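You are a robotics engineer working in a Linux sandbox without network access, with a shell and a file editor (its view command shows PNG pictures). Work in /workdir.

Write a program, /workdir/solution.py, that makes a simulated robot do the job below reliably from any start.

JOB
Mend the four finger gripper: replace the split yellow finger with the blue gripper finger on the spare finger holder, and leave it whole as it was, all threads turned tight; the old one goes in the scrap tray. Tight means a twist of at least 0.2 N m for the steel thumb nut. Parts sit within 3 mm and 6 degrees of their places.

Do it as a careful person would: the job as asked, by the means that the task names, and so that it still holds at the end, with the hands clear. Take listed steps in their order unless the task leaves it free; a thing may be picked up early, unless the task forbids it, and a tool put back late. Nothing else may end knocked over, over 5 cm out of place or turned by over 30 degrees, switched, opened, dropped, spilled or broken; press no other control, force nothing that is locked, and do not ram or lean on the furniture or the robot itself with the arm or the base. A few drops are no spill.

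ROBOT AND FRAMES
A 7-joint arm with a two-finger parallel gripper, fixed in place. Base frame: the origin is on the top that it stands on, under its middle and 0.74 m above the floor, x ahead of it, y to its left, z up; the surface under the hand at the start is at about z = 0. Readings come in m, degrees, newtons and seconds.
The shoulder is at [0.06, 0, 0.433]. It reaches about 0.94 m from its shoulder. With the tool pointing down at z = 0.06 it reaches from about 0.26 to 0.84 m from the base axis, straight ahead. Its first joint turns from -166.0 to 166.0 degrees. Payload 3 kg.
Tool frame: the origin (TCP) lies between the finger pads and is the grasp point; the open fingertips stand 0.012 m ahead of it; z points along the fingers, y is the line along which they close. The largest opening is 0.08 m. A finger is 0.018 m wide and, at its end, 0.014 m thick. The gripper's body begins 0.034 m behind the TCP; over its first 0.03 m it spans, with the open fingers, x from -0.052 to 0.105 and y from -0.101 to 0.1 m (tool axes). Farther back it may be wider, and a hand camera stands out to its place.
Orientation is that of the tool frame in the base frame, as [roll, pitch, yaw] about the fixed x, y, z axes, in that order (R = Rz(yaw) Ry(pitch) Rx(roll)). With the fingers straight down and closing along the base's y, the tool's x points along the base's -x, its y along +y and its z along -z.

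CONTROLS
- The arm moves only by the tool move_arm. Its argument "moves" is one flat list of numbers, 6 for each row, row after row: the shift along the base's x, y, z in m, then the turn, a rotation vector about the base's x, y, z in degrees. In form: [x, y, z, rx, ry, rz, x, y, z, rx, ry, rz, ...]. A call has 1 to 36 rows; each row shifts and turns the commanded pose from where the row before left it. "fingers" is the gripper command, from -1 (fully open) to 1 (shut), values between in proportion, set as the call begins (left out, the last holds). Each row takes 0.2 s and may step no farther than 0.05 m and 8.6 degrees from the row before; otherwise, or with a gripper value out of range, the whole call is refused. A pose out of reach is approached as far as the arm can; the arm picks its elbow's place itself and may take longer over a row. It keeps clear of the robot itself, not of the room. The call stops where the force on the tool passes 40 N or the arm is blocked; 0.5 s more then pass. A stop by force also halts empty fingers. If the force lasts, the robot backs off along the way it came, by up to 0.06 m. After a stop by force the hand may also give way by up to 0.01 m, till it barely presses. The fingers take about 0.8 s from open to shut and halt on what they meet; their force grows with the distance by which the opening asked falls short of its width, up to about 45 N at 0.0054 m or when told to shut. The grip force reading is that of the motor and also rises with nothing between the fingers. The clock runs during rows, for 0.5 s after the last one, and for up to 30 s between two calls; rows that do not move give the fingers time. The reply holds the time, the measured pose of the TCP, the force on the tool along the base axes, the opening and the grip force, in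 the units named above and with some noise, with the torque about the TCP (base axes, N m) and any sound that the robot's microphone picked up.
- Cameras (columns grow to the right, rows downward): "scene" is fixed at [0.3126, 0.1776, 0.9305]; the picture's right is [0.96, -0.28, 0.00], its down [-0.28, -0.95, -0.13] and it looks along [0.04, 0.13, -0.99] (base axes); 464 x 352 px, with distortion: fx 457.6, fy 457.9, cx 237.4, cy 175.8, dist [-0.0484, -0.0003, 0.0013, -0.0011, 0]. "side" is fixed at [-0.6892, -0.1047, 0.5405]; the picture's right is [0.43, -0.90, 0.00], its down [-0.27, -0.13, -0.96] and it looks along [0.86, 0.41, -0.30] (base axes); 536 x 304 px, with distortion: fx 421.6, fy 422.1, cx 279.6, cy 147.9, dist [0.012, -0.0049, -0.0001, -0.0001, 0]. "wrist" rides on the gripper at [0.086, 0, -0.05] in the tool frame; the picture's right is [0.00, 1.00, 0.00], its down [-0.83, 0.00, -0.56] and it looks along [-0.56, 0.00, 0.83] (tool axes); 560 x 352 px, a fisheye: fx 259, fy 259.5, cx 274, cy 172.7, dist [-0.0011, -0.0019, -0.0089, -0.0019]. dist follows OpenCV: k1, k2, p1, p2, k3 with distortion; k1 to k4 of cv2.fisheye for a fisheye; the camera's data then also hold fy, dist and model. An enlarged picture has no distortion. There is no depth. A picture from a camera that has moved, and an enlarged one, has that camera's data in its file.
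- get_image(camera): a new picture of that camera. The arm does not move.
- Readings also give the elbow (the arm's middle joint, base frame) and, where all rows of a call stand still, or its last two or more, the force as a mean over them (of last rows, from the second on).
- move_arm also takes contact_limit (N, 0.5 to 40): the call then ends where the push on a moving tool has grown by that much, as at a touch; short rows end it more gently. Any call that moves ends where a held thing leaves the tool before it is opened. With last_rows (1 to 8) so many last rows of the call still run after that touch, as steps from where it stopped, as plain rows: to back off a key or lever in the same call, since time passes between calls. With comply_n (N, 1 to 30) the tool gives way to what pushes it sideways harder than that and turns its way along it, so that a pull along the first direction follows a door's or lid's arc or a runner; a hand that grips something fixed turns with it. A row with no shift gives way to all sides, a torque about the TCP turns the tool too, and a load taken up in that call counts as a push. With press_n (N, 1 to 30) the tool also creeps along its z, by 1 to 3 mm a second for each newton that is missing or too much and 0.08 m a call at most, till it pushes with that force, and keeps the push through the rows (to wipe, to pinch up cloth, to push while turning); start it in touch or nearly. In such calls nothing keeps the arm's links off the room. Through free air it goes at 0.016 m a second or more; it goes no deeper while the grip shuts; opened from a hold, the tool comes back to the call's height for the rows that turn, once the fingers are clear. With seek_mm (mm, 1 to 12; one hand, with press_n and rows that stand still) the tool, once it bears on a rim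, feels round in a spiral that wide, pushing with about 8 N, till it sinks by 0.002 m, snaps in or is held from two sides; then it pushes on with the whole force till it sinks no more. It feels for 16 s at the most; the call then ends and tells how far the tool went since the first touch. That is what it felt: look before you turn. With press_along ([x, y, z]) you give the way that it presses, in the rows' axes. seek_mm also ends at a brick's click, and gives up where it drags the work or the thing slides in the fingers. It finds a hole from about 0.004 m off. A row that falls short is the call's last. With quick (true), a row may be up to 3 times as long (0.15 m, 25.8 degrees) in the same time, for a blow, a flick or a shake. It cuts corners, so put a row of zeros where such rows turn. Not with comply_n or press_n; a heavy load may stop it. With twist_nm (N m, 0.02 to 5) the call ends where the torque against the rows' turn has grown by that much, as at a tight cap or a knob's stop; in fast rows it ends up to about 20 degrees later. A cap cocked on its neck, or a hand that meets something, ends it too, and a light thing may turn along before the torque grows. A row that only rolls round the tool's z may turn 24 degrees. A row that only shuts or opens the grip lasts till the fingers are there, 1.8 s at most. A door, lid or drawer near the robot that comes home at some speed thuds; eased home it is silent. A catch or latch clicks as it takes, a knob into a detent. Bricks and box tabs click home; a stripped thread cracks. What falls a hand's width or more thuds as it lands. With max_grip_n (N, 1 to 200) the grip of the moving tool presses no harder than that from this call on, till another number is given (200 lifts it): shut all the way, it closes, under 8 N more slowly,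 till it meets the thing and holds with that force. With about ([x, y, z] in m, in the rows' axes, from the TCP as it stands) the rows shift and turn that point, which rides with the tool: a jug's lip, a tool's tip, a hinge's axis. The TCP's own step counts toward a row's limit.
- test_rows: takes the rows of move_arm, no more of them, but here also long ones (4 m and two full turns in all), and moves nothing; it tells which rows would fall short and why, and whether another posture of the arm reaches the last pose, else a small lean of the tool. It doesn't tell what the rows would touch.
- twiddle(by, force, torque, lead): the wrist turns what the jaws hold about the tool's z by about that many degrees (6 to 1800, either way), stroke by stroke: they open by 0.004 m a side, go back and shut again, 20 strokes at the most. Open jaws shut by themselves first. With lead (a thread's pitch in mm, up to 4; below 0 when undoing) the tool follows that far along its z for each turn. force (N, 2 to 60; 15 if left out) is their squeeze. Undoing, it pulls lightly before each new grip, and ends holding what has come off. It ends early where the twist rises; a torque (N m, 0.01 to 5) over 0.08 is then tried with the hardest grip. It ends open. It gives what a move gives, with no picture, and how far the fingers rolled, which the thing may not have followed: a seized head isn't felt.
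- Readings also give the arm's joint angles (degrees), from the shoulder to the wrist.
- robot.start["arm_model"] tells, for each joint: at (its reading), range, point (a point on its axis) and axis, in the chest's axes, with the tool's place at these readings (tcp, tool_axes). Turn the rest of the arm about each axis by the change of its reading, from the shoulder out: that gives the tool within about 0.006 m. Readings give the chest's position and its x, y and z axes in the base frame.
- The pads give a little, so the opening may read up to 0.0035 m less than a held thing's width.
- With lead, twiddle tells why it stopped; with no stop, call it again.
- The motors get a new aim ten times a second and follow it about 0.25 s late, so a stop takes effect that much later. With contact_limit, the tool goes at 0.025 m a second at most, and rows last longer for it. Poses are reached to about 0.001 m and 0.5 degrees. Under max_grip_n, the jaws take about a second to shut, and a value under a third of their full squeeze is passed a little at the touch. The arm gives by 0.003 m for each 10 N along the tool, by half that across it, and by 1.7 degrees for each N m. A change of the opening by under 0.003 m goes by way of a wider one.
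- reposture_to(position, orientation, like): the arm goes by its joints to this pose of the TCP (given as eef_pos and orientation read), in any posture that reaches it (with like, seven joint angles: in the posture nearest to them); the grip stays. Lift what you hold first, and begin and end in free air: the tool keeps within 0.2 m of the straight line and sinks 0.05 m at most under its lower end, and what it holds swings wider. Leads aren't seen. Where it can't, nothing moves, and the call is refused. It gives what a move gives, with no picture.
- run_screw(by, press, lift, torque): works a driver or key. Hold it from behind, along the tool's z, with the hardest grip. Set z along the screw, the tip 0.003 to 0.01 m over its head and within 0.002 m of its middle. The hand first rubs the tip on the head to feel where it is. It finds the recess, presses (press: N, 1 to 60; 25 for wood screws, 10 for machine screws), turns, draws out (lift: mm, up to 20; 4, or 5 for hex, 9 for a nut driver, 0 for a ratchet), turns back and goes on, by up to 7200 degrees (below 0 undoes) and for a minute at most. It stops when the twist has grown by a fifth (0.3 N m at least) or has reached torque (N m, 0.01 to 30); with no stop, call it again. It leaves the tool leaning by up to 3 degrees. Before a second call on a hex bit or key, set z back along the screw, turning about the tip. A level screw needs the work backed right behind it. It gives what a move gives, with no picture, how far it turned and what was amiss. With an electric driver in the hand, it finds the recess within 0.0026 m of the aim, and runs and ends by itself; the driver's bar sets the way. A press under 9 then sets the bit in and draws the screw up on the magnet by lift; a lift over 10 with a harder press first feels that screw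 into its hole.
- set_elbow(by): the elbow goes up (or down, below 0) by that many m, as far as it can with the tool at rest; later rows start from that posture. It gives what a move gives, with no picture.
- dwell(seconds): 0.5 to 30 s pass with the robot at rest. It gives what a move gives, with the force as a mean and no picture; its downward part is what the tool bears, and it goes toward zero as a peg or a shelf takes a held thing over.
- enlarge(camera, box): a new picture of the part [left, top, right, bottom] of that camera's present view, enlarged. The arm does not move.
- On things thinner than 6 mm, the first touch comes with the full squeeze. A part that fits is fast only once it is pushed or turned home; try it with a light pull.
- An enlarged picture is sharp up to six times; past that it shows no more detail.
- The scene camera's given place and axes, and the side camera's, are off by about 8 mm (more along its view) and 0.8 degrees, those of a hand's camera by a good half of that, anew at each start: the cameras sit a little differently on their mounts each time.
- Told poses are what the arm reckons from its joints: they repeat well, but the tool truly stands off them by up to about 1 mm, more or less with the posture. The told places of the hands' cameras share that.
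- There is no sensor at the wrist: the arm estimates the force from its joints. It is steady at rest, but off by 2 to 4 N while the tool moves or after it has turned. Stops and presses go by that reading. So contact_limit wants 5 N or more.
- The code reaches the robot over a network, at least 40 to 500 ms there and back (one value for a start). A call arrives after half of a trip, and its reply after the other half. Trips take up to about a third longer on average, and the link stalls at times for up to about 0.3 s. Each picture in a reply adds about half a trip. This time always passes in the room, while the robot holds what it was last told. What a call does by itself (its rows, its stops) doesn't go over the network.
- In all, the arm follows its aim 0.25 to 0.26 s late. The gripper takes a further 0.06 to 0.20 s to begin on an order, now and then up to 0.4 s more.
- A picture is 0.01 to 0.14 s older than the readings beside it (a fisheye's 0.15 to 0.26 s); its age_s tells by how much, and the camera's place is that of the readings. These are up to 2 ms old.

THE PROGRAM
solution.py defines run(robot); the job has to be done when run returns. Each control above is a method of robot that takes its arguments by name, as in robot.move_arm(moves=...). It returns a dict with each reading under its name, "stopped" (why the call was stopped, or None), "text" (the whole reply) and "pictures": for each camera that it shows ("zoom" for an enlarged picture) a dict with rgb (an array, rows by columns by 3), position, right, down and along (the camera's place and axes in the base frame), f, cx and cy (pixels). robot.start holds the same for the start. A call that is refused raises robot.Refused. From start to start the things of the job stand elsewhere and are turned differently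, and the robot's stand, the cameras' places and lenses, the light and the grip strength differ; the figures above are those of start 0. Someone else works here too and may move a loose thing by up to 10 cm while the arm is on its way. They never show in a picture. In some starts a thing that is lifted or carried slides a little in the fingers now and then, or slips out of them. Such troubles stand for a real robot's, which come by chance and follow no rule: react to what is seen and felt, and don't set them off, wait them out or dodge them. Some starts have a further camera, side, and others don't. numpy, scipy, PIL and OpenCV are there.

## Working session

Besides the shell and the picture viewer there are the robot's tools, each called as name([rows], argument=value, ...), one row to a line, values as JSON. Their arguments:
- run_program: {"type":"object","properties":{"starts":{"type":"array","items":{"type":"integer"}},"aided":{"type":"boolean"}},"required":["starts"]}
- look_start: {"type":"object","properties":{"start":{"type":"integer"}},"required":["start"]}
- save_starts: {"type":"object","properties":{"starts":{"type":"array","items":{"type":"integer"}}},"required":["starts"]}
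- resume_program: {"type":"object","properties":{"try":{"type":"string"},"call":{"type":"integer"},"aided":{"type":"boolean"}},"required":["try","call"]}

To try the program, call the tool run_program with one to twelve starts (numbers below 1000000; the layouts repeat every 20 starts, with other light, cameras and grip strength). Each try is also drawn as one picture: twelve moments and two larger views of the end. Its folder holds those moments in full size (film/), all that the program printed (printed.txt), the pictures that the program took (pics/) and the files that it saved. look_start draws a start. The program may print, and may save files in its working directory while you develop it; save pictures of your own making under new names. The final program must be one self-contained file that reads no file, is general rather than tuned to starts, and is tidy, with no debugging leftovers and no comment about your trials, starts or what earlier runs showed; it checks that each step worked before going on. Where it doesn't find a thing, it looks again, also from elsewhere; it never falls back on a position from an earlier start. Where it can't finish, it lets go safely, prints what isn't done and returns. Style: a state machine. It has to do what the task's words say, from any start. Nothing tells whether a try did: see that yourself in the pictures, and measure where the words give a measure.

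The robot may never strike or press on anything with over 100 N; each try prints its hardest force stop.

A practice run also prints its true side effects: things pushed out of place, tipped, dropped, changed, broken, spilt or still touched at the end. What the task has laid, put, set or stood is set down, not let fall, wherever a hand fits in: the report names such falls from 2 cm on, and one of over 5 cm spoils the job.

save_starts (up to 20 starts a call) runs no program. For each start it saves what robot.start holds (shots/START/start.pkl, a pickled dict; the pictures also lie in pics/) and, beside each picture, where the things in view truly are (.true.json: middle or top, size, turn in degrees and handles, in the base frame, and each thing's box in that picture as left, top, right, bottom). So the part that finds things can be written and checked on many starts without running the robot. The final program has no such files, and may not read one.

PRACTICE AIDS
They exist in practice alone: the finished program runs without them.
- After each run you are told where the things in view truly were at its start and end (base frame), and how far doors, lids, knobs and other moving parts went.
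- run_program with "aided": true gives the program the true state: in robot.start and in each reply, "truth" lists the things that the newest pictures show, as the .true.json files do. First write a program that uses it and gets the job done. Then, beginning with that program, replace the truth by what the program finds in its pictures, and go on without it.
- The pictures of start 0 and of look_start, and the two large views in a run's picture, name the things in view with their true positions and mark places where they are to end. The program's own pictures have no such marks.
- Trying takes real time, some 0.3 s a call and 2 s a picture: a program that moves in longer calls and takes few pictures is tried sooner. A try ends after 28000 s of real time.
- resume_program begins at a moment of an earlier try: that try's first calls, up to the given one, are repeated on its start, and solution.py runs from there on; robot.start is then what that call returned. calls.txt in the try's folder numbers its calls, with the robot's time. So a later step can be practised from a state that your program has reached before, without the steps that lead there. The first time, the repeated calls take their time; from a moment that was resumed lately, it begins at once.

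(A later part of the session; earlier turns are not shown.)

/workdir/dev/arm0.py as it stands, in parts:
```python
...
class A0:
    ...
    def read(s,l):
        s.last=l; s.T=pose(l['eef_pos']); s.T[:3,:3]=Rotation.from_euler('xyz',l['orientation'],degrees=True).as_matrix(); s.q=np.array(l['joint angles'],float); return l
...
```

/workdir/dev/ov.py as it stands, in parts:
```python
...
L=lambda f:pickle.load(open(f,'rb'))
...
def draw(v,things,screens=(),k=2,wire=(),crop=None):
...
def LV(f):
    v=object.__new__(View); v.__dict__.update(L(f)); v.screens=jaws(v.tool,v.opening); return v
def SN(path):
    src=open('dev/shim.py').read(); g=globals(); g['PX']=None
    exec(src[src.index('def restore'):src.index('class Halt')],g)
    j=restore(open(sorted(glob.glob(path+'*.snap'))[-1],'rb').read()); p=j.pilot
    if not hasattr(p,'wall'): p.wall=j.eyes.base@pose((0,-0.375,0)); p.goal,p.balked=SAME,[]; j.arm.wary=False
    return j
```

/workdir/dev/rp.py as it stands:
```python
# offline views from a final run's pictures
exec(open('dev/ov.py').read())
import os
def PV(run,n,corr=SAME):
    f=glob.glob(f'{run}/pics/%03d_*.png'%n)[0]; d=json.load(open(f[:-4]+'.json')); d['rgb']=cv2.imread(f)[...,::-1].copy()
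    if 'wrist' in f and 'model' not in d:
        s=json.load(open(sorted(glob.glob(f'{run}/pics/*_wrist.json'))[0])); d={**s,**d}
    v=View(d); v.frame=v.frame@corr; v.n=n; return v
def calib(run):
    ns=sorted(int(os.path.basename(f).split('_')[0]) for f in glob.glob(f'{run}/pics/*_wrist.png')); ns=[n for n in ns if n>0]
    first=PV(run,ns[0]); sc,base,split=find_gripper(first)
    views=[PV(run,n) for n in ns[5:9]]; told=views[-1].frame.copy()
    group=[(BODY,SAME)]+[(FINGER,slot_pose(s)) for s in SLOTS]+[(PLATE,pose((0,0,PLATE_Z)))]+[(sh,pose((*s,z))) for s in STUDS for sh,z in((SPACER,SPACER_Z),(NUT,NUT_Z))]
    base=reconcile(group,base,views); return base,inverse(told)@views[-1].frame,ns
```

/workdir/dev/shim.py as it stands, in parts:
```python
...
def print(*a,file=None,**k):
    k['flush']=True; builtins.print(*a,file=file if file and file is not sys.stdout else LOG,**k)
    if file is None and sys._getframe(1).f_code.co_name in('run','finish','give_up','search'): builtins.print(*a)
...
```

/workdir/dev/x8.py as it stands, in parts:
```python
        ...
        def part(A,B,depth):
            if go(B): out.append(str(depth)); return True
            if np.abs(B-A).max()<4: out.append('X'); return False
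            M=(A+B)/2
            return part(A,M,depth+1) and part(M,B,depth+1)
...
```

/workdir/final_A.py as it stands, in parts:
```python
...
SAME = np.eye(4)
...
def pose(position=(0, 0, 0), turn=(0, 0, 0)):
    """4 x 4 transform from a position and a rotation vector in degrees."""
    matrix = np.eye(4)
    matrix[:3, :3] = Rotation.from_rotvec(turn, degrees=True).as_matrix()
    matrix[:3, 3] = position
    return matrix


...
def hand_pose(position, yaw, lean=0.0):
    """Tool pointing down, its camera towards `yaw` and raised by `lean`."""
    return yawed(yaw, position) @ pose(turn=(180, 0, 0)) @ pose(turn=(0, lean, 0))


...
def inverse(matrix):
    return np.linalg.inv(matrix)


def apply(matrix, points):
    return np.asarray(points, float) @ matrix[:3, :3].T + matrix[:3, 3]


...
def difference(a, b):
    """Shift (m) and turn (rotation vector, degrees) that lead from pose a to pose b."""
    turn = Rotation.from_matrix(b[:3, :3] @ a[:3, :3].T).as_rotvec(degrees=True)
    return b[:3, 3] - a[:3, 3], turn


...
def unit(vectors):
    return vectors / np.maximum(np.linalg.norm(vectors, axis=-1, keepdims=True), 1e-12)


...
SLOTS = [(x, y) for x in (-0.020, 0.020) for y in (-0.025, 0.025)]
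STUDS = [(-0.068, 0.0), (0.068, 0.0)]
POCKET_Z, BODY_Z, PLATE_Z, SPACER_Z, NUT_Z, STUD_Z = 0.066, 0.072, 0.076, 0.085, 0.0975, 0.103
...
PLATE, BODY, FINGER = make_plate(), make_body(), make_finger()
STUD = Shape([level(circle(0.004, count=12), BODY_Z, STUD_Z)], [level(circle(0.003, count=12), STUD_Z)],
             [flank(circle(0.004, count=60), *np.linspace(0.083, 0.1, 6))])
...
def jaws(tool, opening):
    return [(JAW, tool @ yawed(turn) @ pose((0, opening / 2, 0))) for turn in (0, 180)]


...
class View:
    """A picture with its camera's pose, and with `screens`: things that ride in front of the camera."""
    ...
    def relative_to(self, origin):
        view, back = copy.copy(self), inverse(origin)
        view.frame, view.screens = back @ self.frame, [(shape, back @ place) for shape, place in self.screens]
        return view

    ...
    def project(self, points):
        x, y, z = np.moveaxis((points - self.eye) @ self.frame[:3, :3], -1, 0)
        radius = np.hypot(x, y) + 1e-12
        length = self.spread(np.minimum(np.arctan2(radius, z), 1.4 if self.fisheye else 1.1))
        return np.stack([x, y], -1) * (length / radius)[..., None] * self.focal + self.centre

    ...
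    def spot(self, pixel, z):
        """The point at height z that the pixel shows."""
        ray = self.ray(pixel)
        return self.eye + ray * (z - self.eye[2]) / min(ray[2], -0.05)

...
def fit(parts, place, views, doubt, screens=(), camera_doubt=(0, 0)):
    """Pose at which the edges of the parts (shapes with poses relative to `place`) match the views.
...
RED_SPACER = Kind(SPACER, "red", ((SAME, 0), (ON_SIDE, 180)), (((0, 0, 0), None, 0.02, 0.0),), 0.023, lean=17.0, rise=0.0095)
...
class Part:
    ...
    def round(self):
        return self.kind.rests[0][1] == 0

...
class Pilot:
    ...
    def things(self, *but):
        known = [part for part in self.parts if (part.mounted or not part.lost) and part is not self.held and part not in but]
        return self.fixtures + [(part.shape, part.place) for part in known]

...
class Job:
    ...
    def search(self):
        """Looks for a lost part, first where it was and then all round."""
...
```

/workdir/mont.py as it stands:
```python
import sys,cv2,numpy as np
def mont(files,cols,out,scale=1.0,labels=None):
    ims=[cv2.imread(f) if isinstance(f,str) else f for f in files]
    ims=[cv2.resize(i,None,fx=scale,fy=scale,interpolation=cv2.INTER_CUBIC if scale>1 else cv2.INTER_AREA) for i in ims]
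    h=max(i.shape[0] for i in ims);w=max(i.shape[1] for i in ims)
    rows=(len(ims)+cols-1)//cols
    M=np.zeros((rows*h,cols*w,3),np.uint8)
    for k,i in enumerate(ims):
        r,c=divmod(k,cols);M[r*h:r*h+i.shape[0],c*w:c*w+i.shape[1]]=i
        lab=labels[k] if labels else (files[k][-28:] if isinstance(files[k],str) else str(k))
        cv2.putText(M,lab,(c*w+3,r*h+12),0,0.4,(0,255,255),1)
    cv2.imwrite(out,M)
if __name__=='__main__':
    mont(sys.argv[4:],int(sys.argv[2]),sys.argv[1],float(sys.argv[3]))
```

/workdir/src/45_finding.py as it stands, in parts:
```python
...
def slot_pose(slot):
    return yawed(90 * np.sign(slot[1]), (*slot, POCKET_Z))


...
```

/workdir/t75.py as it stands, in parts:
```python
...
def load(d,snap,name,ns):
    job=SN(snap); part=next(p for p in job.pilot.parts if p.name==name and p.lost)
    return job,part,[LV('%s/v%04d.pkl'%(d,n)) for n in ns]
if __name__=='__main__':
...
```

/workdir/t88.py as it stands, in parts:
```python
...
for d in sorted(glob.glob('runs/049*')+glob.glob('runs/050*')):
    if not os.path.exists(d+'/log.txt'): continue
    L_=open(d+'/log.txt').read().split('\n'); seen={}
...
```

View /workdir/v/c.png

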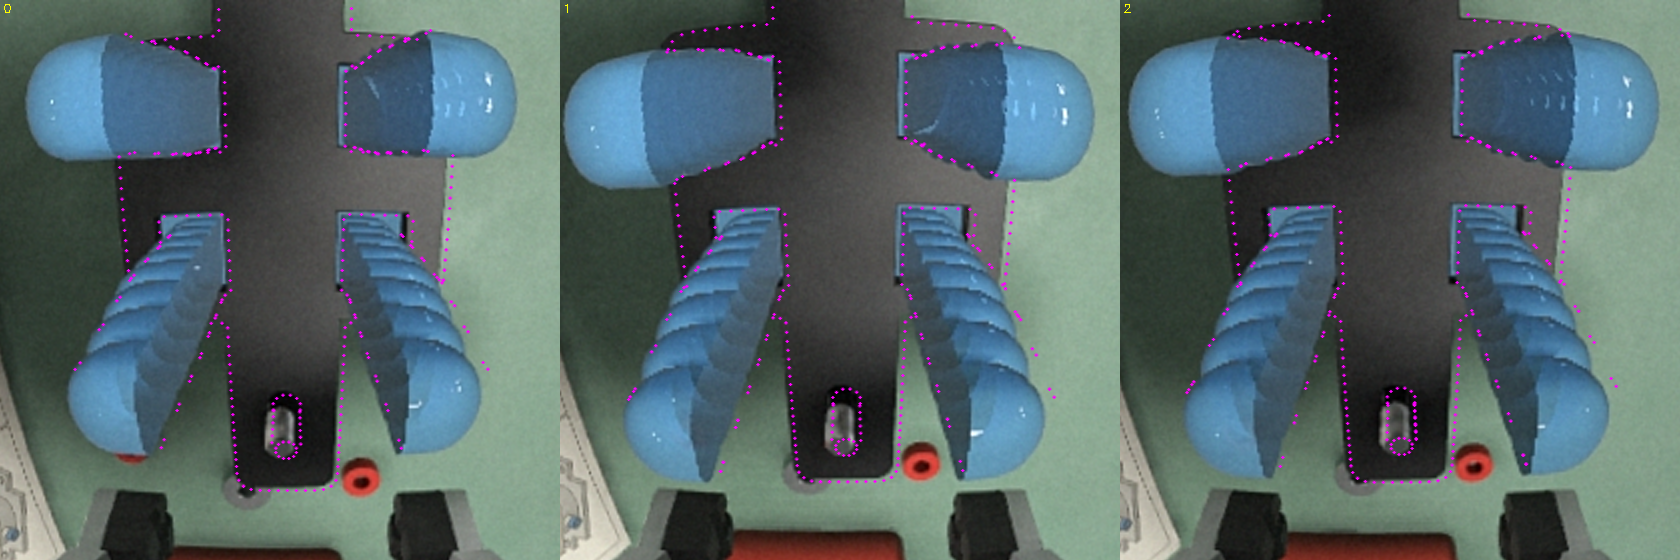

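```bash
cd /workdir && cat > t107.py <<'E'
exec(open('dev/ov.py').read())
import os,re
out=[]
def chain(j,v,doubts):
    g=j.pilot.grasp; tool=v.tool; screens=[(sh,inverse(tool)@p) for sh,p in j.pilot.things()]; res=[]
    for d in doubts:
        S,q=fit([(FINGER,g)],SAME,[v.relative_to(tool)],d,screens); g=S@g; s,t=difference(j.pilot.grasp,g); res.append('%.2f %s %s'%(q,np.round(s*1000,1),np.round(t,1)))
    return res,g
A=(0.002, 0.0007, 0.002, 1.5, 4, 2); B=(0.002,0.0007,0.002,4.5,4,2)
ims=[]
for run in sorted(glob.glob('runs/052_*'))+sorted(glob.glob('runs/051_*'))[:8]:
    log=open(run+'/log.txt').read()
    m=re.search(r'\[(\d+) t\d+ cpu\d+\] insert spare.*?\n.*?fit locate_in_hand \[(\d+)\]',log,re.S)
    if not m: continue
    j=SN(run+'/s%04d_insert'%int(m[1])); v=LV(run+'/v%04d.pkl'%int(m[2])); j.arm.tool=v.tool
    r,g=chain(j,v,[A]*3); r2,g2=chain(j,v,[B]*2)
    seg=log[m.start():]; seg=seg[:seg.find('release')]
    print(run[-3:],'touches',seg.count('touch'),'\n  A',*r,sep=' | '); print('  B',*r2,sep=' | ')
E
python3 t107.py
```

```text
520 | touches | 106 | 
  A | 0.86 [0.9 2.8 0.9] [-1.9  0.2 -0. ] | 0.92 [0.7 2.9 1.2] [-1.9 -0.1 -0. ] | 0.91 [0.5 2.9 1.4] [-2.  -0.5 -0.2]
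  B | 0.88 [1.  2.9 0.9] [-2.   0.3 -0. ] | 0.91 [0.7 2.9 1.2] [-2.1 -0.2 -0.1]
523 | touches | 2 | 
  A | 0.44 [-0.9 -1.   0.2] [ 0.2 -0.8  0.4] | 0.49 [-1.2 -1.   0.6] [ 0.1 -1.4  0.5] | 0.52 [-1.8 -0.9  1.3] [ 0.  -2.3  0.8]
  B | 0.85 [ 0.7  4.1 -1.5] [-2.9 -0.7 -0.5] | 0.75 [ 1.3  4.1 -1.9] [-2.9 -1.1 -0.6]
524 | touches | 2 | 
  A | 0.90 [ 0.8  2.8 -1.2] [-2.   0.5 -1.2] | 0.89 [ 1.2  2.8 -1.7] [-2.1  0.7 -1.2] | 0.85 [ 1.3  2.8 -1.8] [-2.1  1.  -1.2]
  B | 0.92 [ 0.7  2.8 -1.1] [-2.2  0.3 -0.9] | 0.87 [ 1.1  2.8 -1.6] [-2.2  0.6 -1.1]
525 | touches | 2 | 
  A | 0.83 [ 1.   3.5 -0.4] [-2.1  0.6 -1.3] | 0.79 [ 1.3  3.5 -0.7] [-2.2  0.6 -1.2] | 0.78 [ 1.4  3.5 -0.8] [-2.2  0.6 -1.3]
  B | 0.86 [ 0.9  3.5 -0.3] [-2.4  0.1 -0.9] | 0.79 [ 1.1  3.5 -0.6] [-2.3  0.1 -1.1]
528 | touches | 2 | 
  A | 0.83 [ 1.3  3.5 -1.1] [-1.7  0.7 -1. ] | 0.83 [ 1.7  3.5 -1.5] [-1.5  1.3 -1.3] | 0.86 [ 1.9  3.6 -1.6] [-1.5  1.7 -1.6]
  B | 0.82 [ 1.1  3.5 -1.1] [-1.9  0.5 -0.7] | 0.82 [ 1.6  3.5 -1.5] [-1.6  1.1 -1.2]
529 | touches | 2 | 
  A | 0.81 [ 0.7 -2.4 -0.5] [1.5 0.1 0.3] | 0.84 [ 0.5 -2.4 -0.6] [ 1.5 -0.1  0.7] | 0.89 [ 0.7 -2.5 -0.7] [1.4 0.1 0.8]
  B | 0.83 [ 0.6 -2.4 -0.5] [ 1.6 -0.   0.2] | 0.82 [ 0.6 -2.4 -0.6] [ 1.5 -0.3  0.5]
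530 | touches | 2 | 
  A | 0.85 [ 0.9  2.4 -0.6] [-1.2  1.3 -1.1] | 0.85 [ 1.2  2.4 -0.8] [-1.1  2.  -1.3] | 0.86 [ 1.4  2.3 -0.9] [-1.1  2.5 -1.2]
  B | 0.87 [ 0.9  2.3 -0.7] [-1.3  1.3 -0.7] | 0.86 [ 1.2  2.4 -0.8] [-1.1  2.1 -1.2]
531 | touches | 3 | 
  A | 0.69 [ 1.5 -3.   0.7] [2.2 0.7 0.2] | 0.74 [ 1.3 -3.3  1.2] [2.7 0.9 1.1] | 0.80 [ 1.  -3.4  1.7] [2.9 1.1 1.5]
  B | 0.74 [ 1.3 -3.3  1.2] [2.7 1.1 0.9] | 0.76 [ 1.2 -3.4  1.5] [2.9 1.3 1.3]
532 | touches | 2 | 
  A | 0.76 [ 0.4 -4.4 -0.8] [ 2.7 -0.   1.2] | 0.75 [ 0.8 -4.4 -1.3] [2.8 0.1 1.3] | 0.73 [ 0.8 -4.4 -1.3] [2.7 0.2 1.6]
  B | 0.77 [ 0.4 -4.4 -0.8] [ 2.9 -0.2  0.9] | 0.74 [ 0.7 -4.4 -1.2] [ 2.8 -0.   1.2]
533 | touches | 2 | 
  A | 0.87 [ 0.8 -0.6 -1. ] [0.3 0.2 0.6] | 0.86 [ 1.4 -0.6 -1.6] [0.5 0.3 0.6] | 0.88 [ 1.6 -0.6 -1.9] [0.6 0.3 0.6]
  B | 0.89 [ 0.9 -0.6 -1.1] [0.4 0.2 0.4] | 0.86 [ 1.4 -0.6 -1.7] [0.6 0.  0.6]
534 | touches | 1 | 
  A | 0.84 [ 0.3  2.1 -0.1] [-1.1  0.1 -0.5] | 0.84 [ 0.4  2.1 -0.2] [-1.1  0.2 -0.5] | 0.85 [ 0.3  2.1 -0.2] [-1.1  0.1 -0.5]
  B | 0.89 [ 0.3  2.1 -0.1] [-1.2  0.3 -0.5] | 0.85 [ 0.4  2.1 -0.2] [-1.1  0.3 -0.5]
```

```bash
cd /workdir && cat > t108.py <<'E'
exec(open('dev/rp.py').read())
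run='runs/055_start543'; base,corr=L('c543.pkl'); st=L('shots/3/start.pkl')
T=pose(st['eef_pos']); T[:3,:3]=Rotation.from_euler('xyz',st['orientation'],degrees=True).as_matrix(); nominal=inverse(T)@View(st['pictures']['wrist']).frame
A=(0.002, 0.0007, 0.002, 1.5, 4, 2); B=(0.002,0.0007,0.002,4.5,4,2); C=(0.002,0.001,0.002,4.5,4,3)
things=[(BODY,base)]+[(FINGER,base@slot_pose(s)) for s in SLOTS if s!=(-0.02,0.025)]
ims=[]
for n in (652,687,771,858):
    v=PV(run,n,corr); tool=PV(run,n).frame@inverse(nominal); v.screens=jaws(tool,0.0135); lean=np.degrees(np.arctan2(tool[2,0],-tool[2,2]))
    g0=inverse(hand_pose((-0.001,0,0.079),90,10)); print(n,'lean %.1f'%lean,tool[:3,3],'roll %.1f'%np.degrees(tool[2,1]))
    screens=[(sh,inverse(tool)@p) for sh,p in things]
    for name,ds in(('A',[A]*3),('B',[B]*2),('C',[C]*2)):
        g=g0;res=[]
        for d in ds:
            S,q=fit([(FINGER,g)],SAME,[v.relative_to(tool)],d,screens); g=S@g; s,t=difference(g0,g); res.append('%.2f %s %s'%(q,np.round(s*1000,1),np.round(t,1)))
        print('  ',name,*res,sep=' | ')
        if name=='B': ims.append(draw(v,[(FINGER,tool@g)],k=1,crop=560))
mont(ims[1:],3,'v/c.png')
E
python3 t108.py
```

```text
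652 lean -19.5 [0.2689 0.2857 0.2223] roll 0.1
   | A | 0.35 [2.6 2.1 0.5] [-1.2  1.6 -1.2] | 0.32 [2.6 2.2 0.5] [-1.3  1.5 -2. ] | 0.41 [2.6 2.2 0.5] [-1.3  1.3 -2.7]
   | B | 0.49 [ 2.8  7.6 -0.4] [-5.2  1.9 -0.6] | 0.48 [6.  7.5 0.2] [-4.9  3.9 -1.3]
   | C | 0.47 [ 2.9  7.4 -0.3] [-4.6  1.5 -2. ] | 0.49 [ 3.   7.4 -0.3] [-4.5  1.4 -2.8]
687 lean 8.7 [0.3052 0.22   0.1994] roll -0.5
   | A | 0.80 [ 3.1 -1.6  1.6] [0.9 1.7 0.1] | 0.81 [ 2.7 -1.7  2. ] [0.9 1.2 0.1] | 0.76 [ 2.5 -1.7  2.2] [0.9 0.9 0.1]
   | B | 0.80 [ 3.2 -1.6  1.6] [0.9 1.9 0.1] | 0.82 [ 2.8 -1.6  1.9] [0.9 1.4 0.1]
   | C | 0.84 [ 3.1 -1.6  1.7] [0.9 1.7 0.2] | 0.79 [ 2.7 -1.6  2. ] [0.9 1.3 0.1]
771 lean 7.9 [0.3058 0.2198 0.2004] roll 0.6
   | A | 0.69 [ 3.8 -3.5  1.7] [2.3 2.9 0.7] | 0.69 [ 3.1 -3.6  2.8] [2.3 3.1 0.9] | 0.85 [ 5.  -3.6  4.7] [2.3 4.  0.9]
   | B | 0.79 [ 5.5 -3.5  3.9] [2.4 3.7 0.7] | 0.84 [ 4.7 -3.6  4.9] [2.4 3.1 0.8]
   | C | 0.80 [ 5.5 -3.5  3.8] [2.3 3.8 1. ] | 0.82 [ 4.7 -3.6  4.9] [2.3 3.2 0.8]
858 lean 7.3 [0.305  0.2184 0.2018] roll 2.2
   | A | 0.33 [ 5.4 -0.3  0.9] [ 0.2  3.5 -0.1] | 0.71 [ 7.2 -5.2  3.4] [3.7 5.  1.1] | 0.85 [ 5.9 -5.5  5. ] [3.7 4.2 1.3]
   | B | 0.79 [ 6.3 -5.4  4.4] [3.7 4.3 1.3] | 0.85 [ 5.6 -5.5  5.3] [3.7 3.8 1.3]
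   | C | 0.85 [ 6.4 -5.4  4.3] [3.6 4.3 1.5] | 0.86 [ 5.6 -5.5  5.2] [3.7 3.8 1.3]
```

View /workdir/v/c.png

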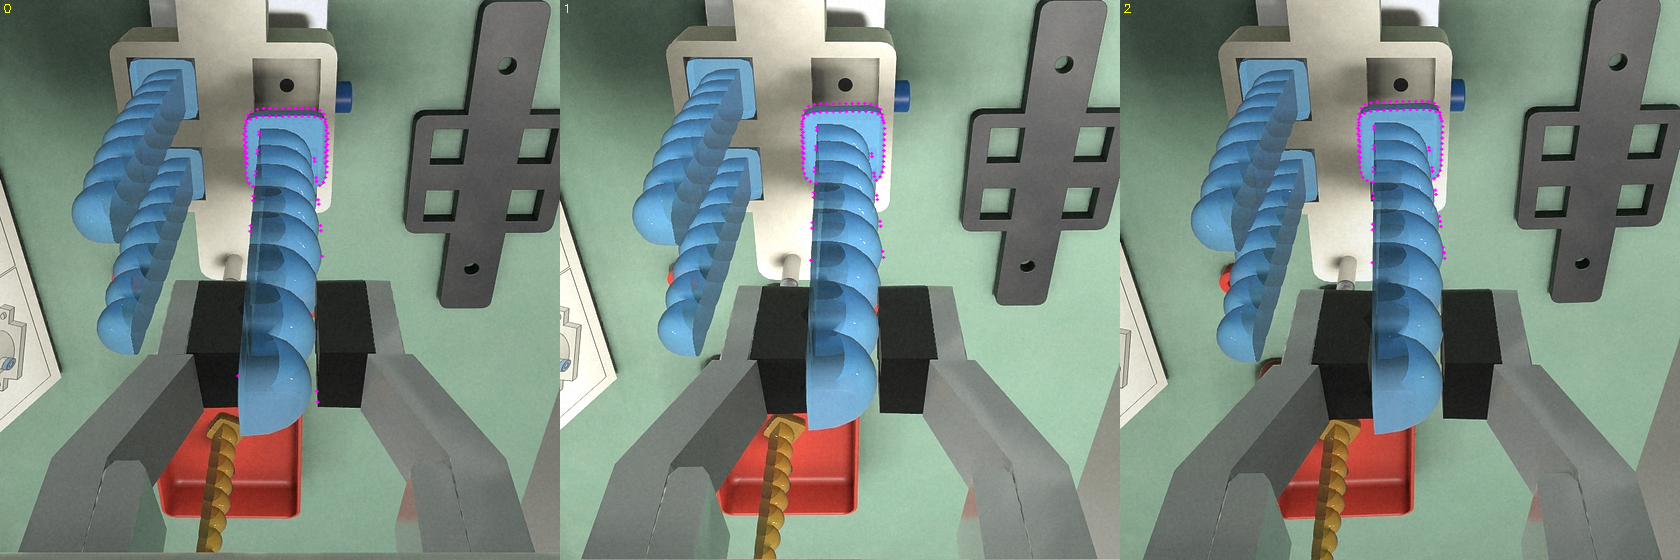

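```bash
cd /workdir && cat > t109.py <<'E'
exec(open('dev/ov.py').read())
import os,re
def dome(mid=(-0.002,0,0.0923),radii=(0.0068,0.0075,0.0057),back=-0.007):
    n=np.array([(np.cos(e)*np.cos(a),np.cos(e)*np.sin(a),np.sin(e)) for e in np.radians(np.arange(6,90,6)) for a in np.radians(np.arange(-90,91,15))])
    r=np.array(radii); p=mid+r*unit(n*r); side=np.abs(n[:,0])<1e-9; out=[np.hstack([p,n])]
    for x in (-0.0045,back): q=p[side].copy(); q[:,0]=x; out.append(np.hstack([q,n[side]]))
    return np.vstack(out)
F2=copy.copy(FINGER); F2.flanks=np.vstack([FINGER.flanks,dome()])
B=(0.002,0.0007,0.002,4,4,2); W=(0.003,0.0007,0.004,4,4,2)
cases=[]
for run in sorted(glob.glob('runs/052_*'))+sorted(glob.glob('runs/05[01]_*'))+sorted(glob.glob('runs/04[6-9]_*')):
    if not os.path.exists(run+'/log.txt'): continue
    log=open(run+'/log.txt').read()
    m=re.search(r'\[(\d+) t\d+ cpu\d+\] insert spare.*?\n.*?fit locate_in_hand \[(\d+)\]',log,re.S)
    if not m or not os.path.exists(run+'/v%04d.pkl'%int(m[2])): continue
    seg=log[m.start():]; seg=seg[:re.search(r'\] (release|recover)',seg).start()]; zs=[float(x.split()[-1]) for x in re.findall(r'touch \d+ at \[(.*?)\]',seg)]
    if not zs: continue
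    try: j=SN(run+'/s%04d_insert'%int(m[1]))
    except Exception as e: continue
    v=LV(run+'/v%04d.pkl'%int(m[2])); cases.append((run,j.pilot.grasp,v,[(sh,inverse(v.tool)@p) for sh,p in j.pilot.things()],min(zs),j.target[2,3]))
pickle.dump(cases,open('fcases.pkl','wb'))
ims=[]
for run,g,v,screens,z,seat in cases:
    res=[]
    for sh,d in((FINGER,B),(F2,B),(F2,W)):
        S,q=fit([(sh,g)],SAME,[v.relative_to(v.tool)],d,screens); G=S@g; res.append('%.2f err %5.1f'%(q,(seat+np.linalg.norm((inverse(G))[2,3]))*1000-z))
    print(run[5:],'touch',z,'prior err %5.1f'%((seat+inverse(g)[2,3])*1000-z),*res,sep=' | ')
    c=v.project(apply(v.tool@G,(0,0,0.09))); im=draw(v,[(F2,v.tool@G)],k=2); x,y=(2*c).astype(int); ims.append(im[y-140:y+140,x-140:x+140])
mont(ims[:12],4,'v/c.png')
E
python3 t109.py
```

```text
052_start520 | touch | 150.3 | prior err  -4.4 | 0.91 err  -3.5 | 0.67 err  -3.8 | 0.95 err  -2.0
052_start523 | touch | 145.4 | prior err  -0.5 | 0.82 err  -2.1 | 0.89 err  -1.4 | 0.79 err  -2.1
052_start524 | touch | 145.7 | prior err  -0.4 | 0.92 err  -1.8 | 0.90 err  -1.3 | 0.90 err  -1.5
052_start525 | touch | 147.2 | prior err  -1.8 | 0.84 err  -2.4 | 0.85 err  -1.9 | 0.86 err  -2.1
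052_start528 | touch | 145.6 | prior err  -0.7 | 0.82 err  -2.0 | 0.88 err  -0.4 | 0.84 err   0.4
052_start529 | touch | 145.4 | prior err  -0.6 | 0.82 err  -1.3 | 0.86 err  -0.5 | 0.91 err  -0.2
052_start530 | touch | 145.9 | prior err  -1.0 | 0.85 err  -1.9 | 0.90 err  -0.6 | 0.91 err  -0.5
052_start531 | touch | 148.8 | prior err  -4.0 | 0.75 err  -3.1 | 0.73 err  -2.2 | 0.78 err  -1.8
052_start532 | touch | 145.1 | prior err  -0.1 | 0.76 err  -1.1 | 0.78 err  -0.7 | 0.80 err  -1.0
052_start533 | touch | 156.0 | prior err  -0.5 | 0.85 err  -2.0 | 0.82 err  -1.1 | 0.82 err  -1.3
048_start320 | touch | 145.5 | prior err  -0.7 | 0.90 err  -1.4 | 0.86 err  -0.2 | 0.86 err  -0.2
048_start321 | touch | 144.9 | prior err  -0.2 | 0.74 err  -1.3 | 0.84 err  -1.3 | 0.85 err  -1.6
048_start322 | touch | 146.2 | prior err  -1.1 | 0.86 err  -1.9 | 0.85 err  -1.9 | 0.85 err  -2.0
048_start326 | touch | 145.8 | prior err  -0.0 | 0.85 err  -1.7 | 0.79 err  -1.6 | 0.78 err  -1.8
048_start327 | touch | 149.7 | prior err  -4.6 | 0.72 err  -3.0 | 0.67 err  -4.4 | 0.78 err  -1.4
048_start328 | touch | 145.3 | prior err   0.1 | 0.71 err  -1.2 | 0.78 err  -0.6 | 0.77 err  -1.1
048_start334 | touch | 145.9 | prior err  -1.0 | 0.81 err  -1.9 | 0.88 err  -1.3 | 0.88 err  -1.5
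048_start335 | touch | 145.0 | prior err  -0.7 | 0.87 err  -1.6 | 0.81 err  -1.0 | 0.82 err  -1.1
048_start336 | touch | 145.7 | prior err  -0.0 | 0.82 err  -1.7 | 0.72 err  -1.6 | 0.77 err  -2.2
048_start337 | touch | 145.9 | prior err  -0.8 | 0.81 err  -2.3 | 0.89 err  -1.0 | 0.86 err  -1.0
048_start338 | touch | 146.2 | prior err  -0.7 | 0.75 err  -1.7 | 0.74 err  -1.4 | 0.74 err  -1.5
049_start415 | touch | 145.2 | prior err   0.4 | 0.80 err  -1.1 | 0.80 err  -0.6 | 0.83 err  -1.0
```

View /workdir/v/c.png

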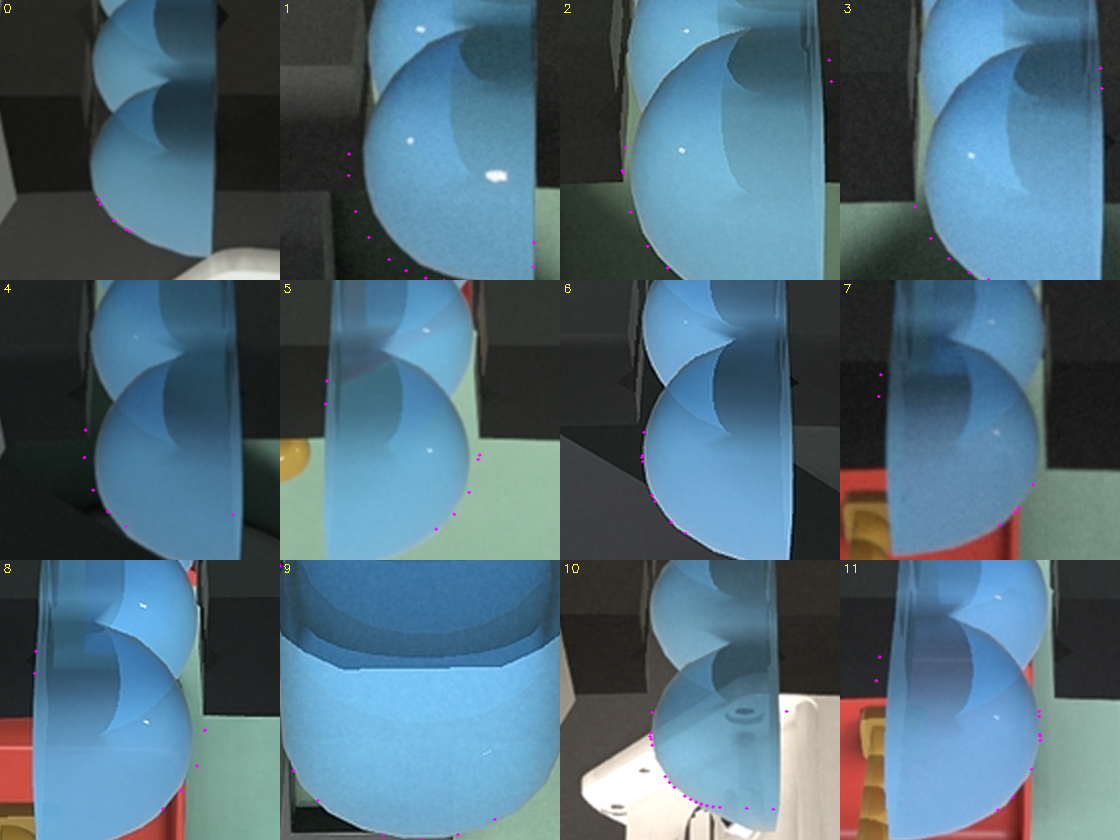

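```bash
cd /workdir && cat > t110.py <<'E'
exec(open('dev/ov.py').read())
def dome(mid,radii):
    n=np.array([(np.cos(e)*np.cos(a),np.cos(e)*np.sin(a),np.sin(e)) for e in np.radians(np.arange(6,90,6)) for a in np.radians(np.arange(-84,85,12))])
    r=np.array(radii); return np.hstack([mid+r*unit(n*r),n])
cases=L('fcases.pkl'); W=(0.003,0.0007,0.004,4,4,2)
def run(mid,radii,show=False):
    F2=copy.copy(FINGER); F2.flanks=np.vstack([FINGER.flanks,dome(mid,radii)]); E=[];Q=[];ims=[]
    for run,g,v,screens,z,seat in cases:
        S,q=fit([(F2,g)],SAME,[v.relative_to(v.tool)],W,screens); G=S@g; E.append((seat+inverse(G)[2,3])*1000-z); Q.append(q)
        if show: c=v.project(apply(v.tool@G,(0,0,0.094))); im=draw(v,[(F2,v.tool@G)],k=2); x,y=(2*c).astype(int); ims.append(im[y-140:y+140,x-140:x+140])
    E=np.array(E); print(mid,radii,'q %.3f min %.2f err %.2f sd %.2f'%(np.mean(Q),min(Q),E.mean(),E.std()),E.min().round(1),E.max().round(1),flush=True)
    if show: mont(ims[:12],4,'v/c.png')
if __name__=='__main__':
  k=int(sys.argv[1])
  opts=[((x,0,z),(f-x,s,0.098-z)) for x in (-0.008,) for z in(0.0923,0.0905) for f in(0.0048,0.0042) for s in (0.0075,0.0082)]+[((-0.006,0,0.0923),(0.0108,0.0075,0.0057)),((-0.008,0,0.0923),(0.0128,0.0075,0.005))]
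  for o in opts[k::2]: run(*o,show=o==opts[0])
E
python3 t110.py 0 & python3 t110.py 1; wait
```

```text
(-0.008, 0, 0.0923) (0.012799999999999999, 0.0082, 0.005700000000000011) q 0.834 min 0.69 err -1.64 sd 0.52 -2.6 -0.5
(-0.008, 0, 0.0923) (0.012799999999999999, 0.0075, 0.005700000000000011) q 0.824 min 0.74 err -1.60 sd 0.65 -2.6 0.2
(-0.008, 0, 0.0923) (0.012199999999999999, 0.0082, 0.005700000000000011) q 0.809 min 0.71 err -2.09 sd 0.44 -3.4 -1.4
(-0.008, 0, 0.0923) (0.012199999999999999, 0.0075, 0.005700000000000011) q 0.808 min 0.73 err -2.18 sd 0.47 -3.4 -1.4
(-0.008, 0, 0.0905) (0.012799999999999999, 0.0082, 0.007500000000000007) q 0.806 min 0.72 err -2.12 sd 0.50 -3.4 -1.0
(-0.008, 0, 0.0905) (0.012799999999999999, 0.0075, 0.007500000000000007) q 0.795 min 0.70 err -2.16 sd 0.46 -3.4 -1.4
(-0.008, 0, 0.0905) (0.012199999999999999, 0.0082, 0.007500000000000007) q 0.804 min 0.73 err -2.17 sd 0.45 -3.4 -1.4
(-0.008, 0, 0.0905) (0.012199999999999999, 0.0075, 0.007500000000000007) q 0.799 min 0.73 err -2.24 sd 0.47 -3.4 -1.4
(-0.008, 0, 0.0923) (0.0128, 0.0075, 0.005) q 0.808 min 0.71 err -1.87 sd 0.56 -3.2 -0.9
(-0.006, 0, 0.0923) (0.0108, 0.0075, 0.0057) q 0.834 min 0.72 err -1.63 sd 0.57 -2.6 -0.4
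```

View /workdir/v/c.png

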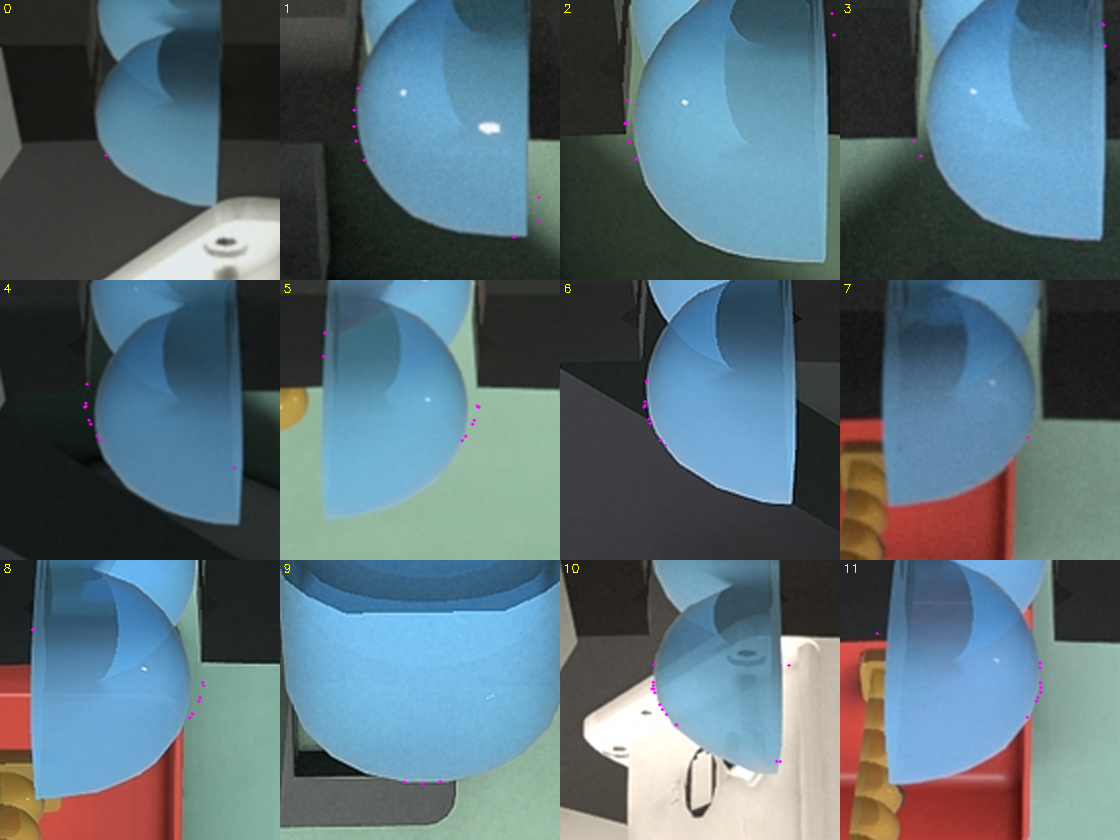

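```bash
cd /workdir && cat > t111.py <<'E'
exec(open('dev/ov.py').read())
cases=L('fcases.pkl')
for W in((0.002,0.0007,0.002,1.5,4,2),(0.003,0.0007,0.004,4,4,2),(0.003,0.0007,0.005,4,4,2)):
    E=[];Q=[]
    for run,g,v,screens,z,seat in cases:
        S,q=fit([(FINGER,g)],SAME,[v.relative_to(v.tool)],W,screens); G=S@g; E.append((seat+inverse(G)[2,3])*1000-z); Q.append(q)
    E=np.array(E); print(W,'q %.3f min %.2f err %.2f sd %.2f'%(np.mean(Q),min(Q),E.mean(),E.std()),E.round(1),flush=True)
E
cat > t112.py <<'E'
exec(open('dev/rp.py').read())
import re,collections
def check(part,things,v,whole):
    D=(0.0005,0.0005,0.003,0.3,0.3,0); P0,q0=fit([(part.shape,SAME)],part.place,[v],D,things)
    guides=(STUD,PLATE); group=[(s,inverse(part.seat)@p) for s,p in whole if s in guides]
    screens=[(s,p) for s,p in things if s not in guides]+[(part.shape,part.place)]
    G,qg=fit(group,part.seat,[v],(0.002,0.002,0.0007,0,0,0.7),screens)
    start=pose((G-part.place)[:3,3]*(1,1,0))@part.place
    P1,q1=fit([(part.shape,SAME)],start,[v],D,things)
    ray=lambda P:(v.spot(v.project(P[:3,3]),part.place[2,3])-part.seat[:3,3])[:2]*1000
    return q0,(P0-part.place)[2,3]*1000,qg,q1,(P1-part.place)[2,3]*1000,np.linalg.norm(ray(P0)-ray(P1)),np.linalg.norm(ray(P1))
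R=collections.defaultdict(list)
for run in sorted(glob.glob('runs/052_*'))+sorted(glob.glob('runs/048_*')):
    st=None
    for l in open(run+'/log.txt'):
        m=re.search(r'\[(\d+) t\d+ cpu\d+\] (\w+) ([a-z ]*)',l)
        if m: st=(int(m[1]),m[2],m[3].strip()); first=True
        m=re.search(r'fit confirm \[(\d+)\]',l)
        if m and first and st[1] in('release','reach') and ('spacer' in st[2] or 'nut' in st[2]):
            first=False
            try: j=SN(run+'/s%04d_%s'%st[:2])
            except Exception: continue
            p=j.part; j.pilot.held=None
            if not p.mounted: continue
            v=LV(run+'/v%04d.pkl'%int(m[1])); whole=j.pilot.fixtures+[(o.shape,o.seat) for o in j.pilot.parts]
            R[st[1:]].append(check(p,j.pilot.things(p),v,whole))
np.set_printoptions(precision=2)
for k,r in R.items():
    r=np.array(r); print(k,len(r),'q0,dz0,qg,q1,dz1,lateral change,lateral'); print('  min',r.min(0),'\n  med',np.median(r,0),'\n  max',r.max(0))
base,corr=L('c543.pkl'); v=PV('runs/055_start543',1605,corr); st=STUDS[0]
p=Part('s',RED_SPACER,2,base@pose((*st,SPACER_Z))); p.place=p.seat.copy(); th=[(BODY,base),(PLATE,base@pose((0,0,PLATE_Z)))]+[(STUD,base@pose((*s,0))) for s in STUDS]
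print('543',np.array(check(p,th,v,th)))
E
python3 t111.py & python3 t112.py; wait
```

```text
(0.002, 0.0007, 0.002, 1.5, 4, 2) q 0.796 min 0.44 err -1.85 sd 0.81 [-3.5  0.  -1.8 -2.6 -2.  -1.2 -1.8 -3.6 -1.  -1.8 -1.3 -1.2 -1.9 -1.7 -3.3 -1.6 -2.  -1.6 -1.7 -2.2 -1.7 -1.1]
(0.003, 0.0007, 0.004, 4, 4, 2) q 0.800 min 0.73 err -2.23 sd 0.48 [-3.4 -2.6 -2.2 -2.7 -2.5 -1.4 -2.3 -2.5 -1.5 -2.6 -1.5 -1.7 -2.2 -2.1 -2.5 -1.6 -2.2 -2.  -2.3 -2.9 -2.1 -2. ]
(0.003, 0.0007, 0.005, 4, 4, 2) q 0.810 min 0.71 err -2.28 sd 0.45 [-3.3 -2.7 -2.3 -2.7 -2.6 -1.5 -2.3 -2.4 -1.7 -2.7 -1.5 -1.8 -2.3 -2.3 -2.3 -1.7 -2.2 -2.1 -2.4 -3.1 -2.2 -2.1]
('reach', 'far thumb nut') 24 q0,dz0,qg,q1,dz1,lateral change,lateral
  min [0.91 0.34 0.72 0.91 0.02 0.01 0.42] 
  med [0.95 0.77 1.   0.94 0.39 0.02 0.93] 
  max [0.98 1.33 1.   0.98 0.92 0.05 1.63]
('reach', 'near thumb nut') 25 q0,dz0,qg,q1,dz1,lateral change,lateral
  min [ 0.9  -0.08  0.98  0.9   0.07  0.    0.16] 
  med [0.95 0.81 1.   0.95 0.49 0.02 0.91] 
  max [0.98 1.51 1.   0.98 0.85 0.05 1.71]
('reach', 'near spacer') 27 q0,dz0,qg,q1,dz1,lateral change,lateral
  min [ 0.88 -0.78  0.88  0.88 -2.16  0.    0.15] 
  med [0.95 1.47 0.98 0.95 0.54 0.03 0.93] 
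  max [1.   2.31 1.   1.   1.09 0.09 1.97]
('reach', 'far spacer') 25 q0,dz0,qg,q1,dz1,lateral change,lateral
  min [0.46 0.71 0.73 0.91 0.27 0.01 0.73] 
  med [0.96 1.71 0.8  0.96 0.79 0.02 1.3 ] 
  max [0.98 2.54 0.86 0.98 1.23 0.96 2.09]
('release', 'far spacer') 22 q0,dz0,qg,q1,dz1,lateral change,lateral
  min [ 0.91  0.66  0.74  0.75 -1.63  0.    0.51] 
  med [0.95 1.54 0.95 0.95 0.59 0.02 0.97] 
  max [0.98 2.26 1.   0.98 1.28 0.22 1.42]
('release', 'near spacer') 25 q0,dz0,qg,q1,dz1,lateral change,lateral
  min [ 0.52  0.57  0.75  0.88 -0.42  0.01  0.38] 
  med [0.95 1.75 0.88 0.95 0.73 0.03 1.21] 
  max [1.   3.04 1.   0.98 1.38 1.1  2.33]
('release', 'near thumb nut') 23 q0,dz0,qg,q1,dz1,lateral change,lateral
  min [ 0.84  0.08  0.93  0.83 -0.34  0.    0.22] 
  med [0.91 0.64 0.98 0.92 0.4  0.02 0.82] 
  max [0.98 1.25 1.   0.99 0.97 0.09 1.62]
('release', 'far thumb nut') 22 q0,dz0,qg,q1,dz1,lateral change,lateral
  min [ 0.9  -0.22  0.8   0.9  -0.13  0.    0.49] 
  med [0.92 0.58 0.97 0.93 0.53 0.02 0.77] 
  max [0.96 1.55 1.   0.96 1.45 0.06 1.65]
543 [ 0.76 -3.64  0.86  0.91  0.41  0.35  2.05]
```

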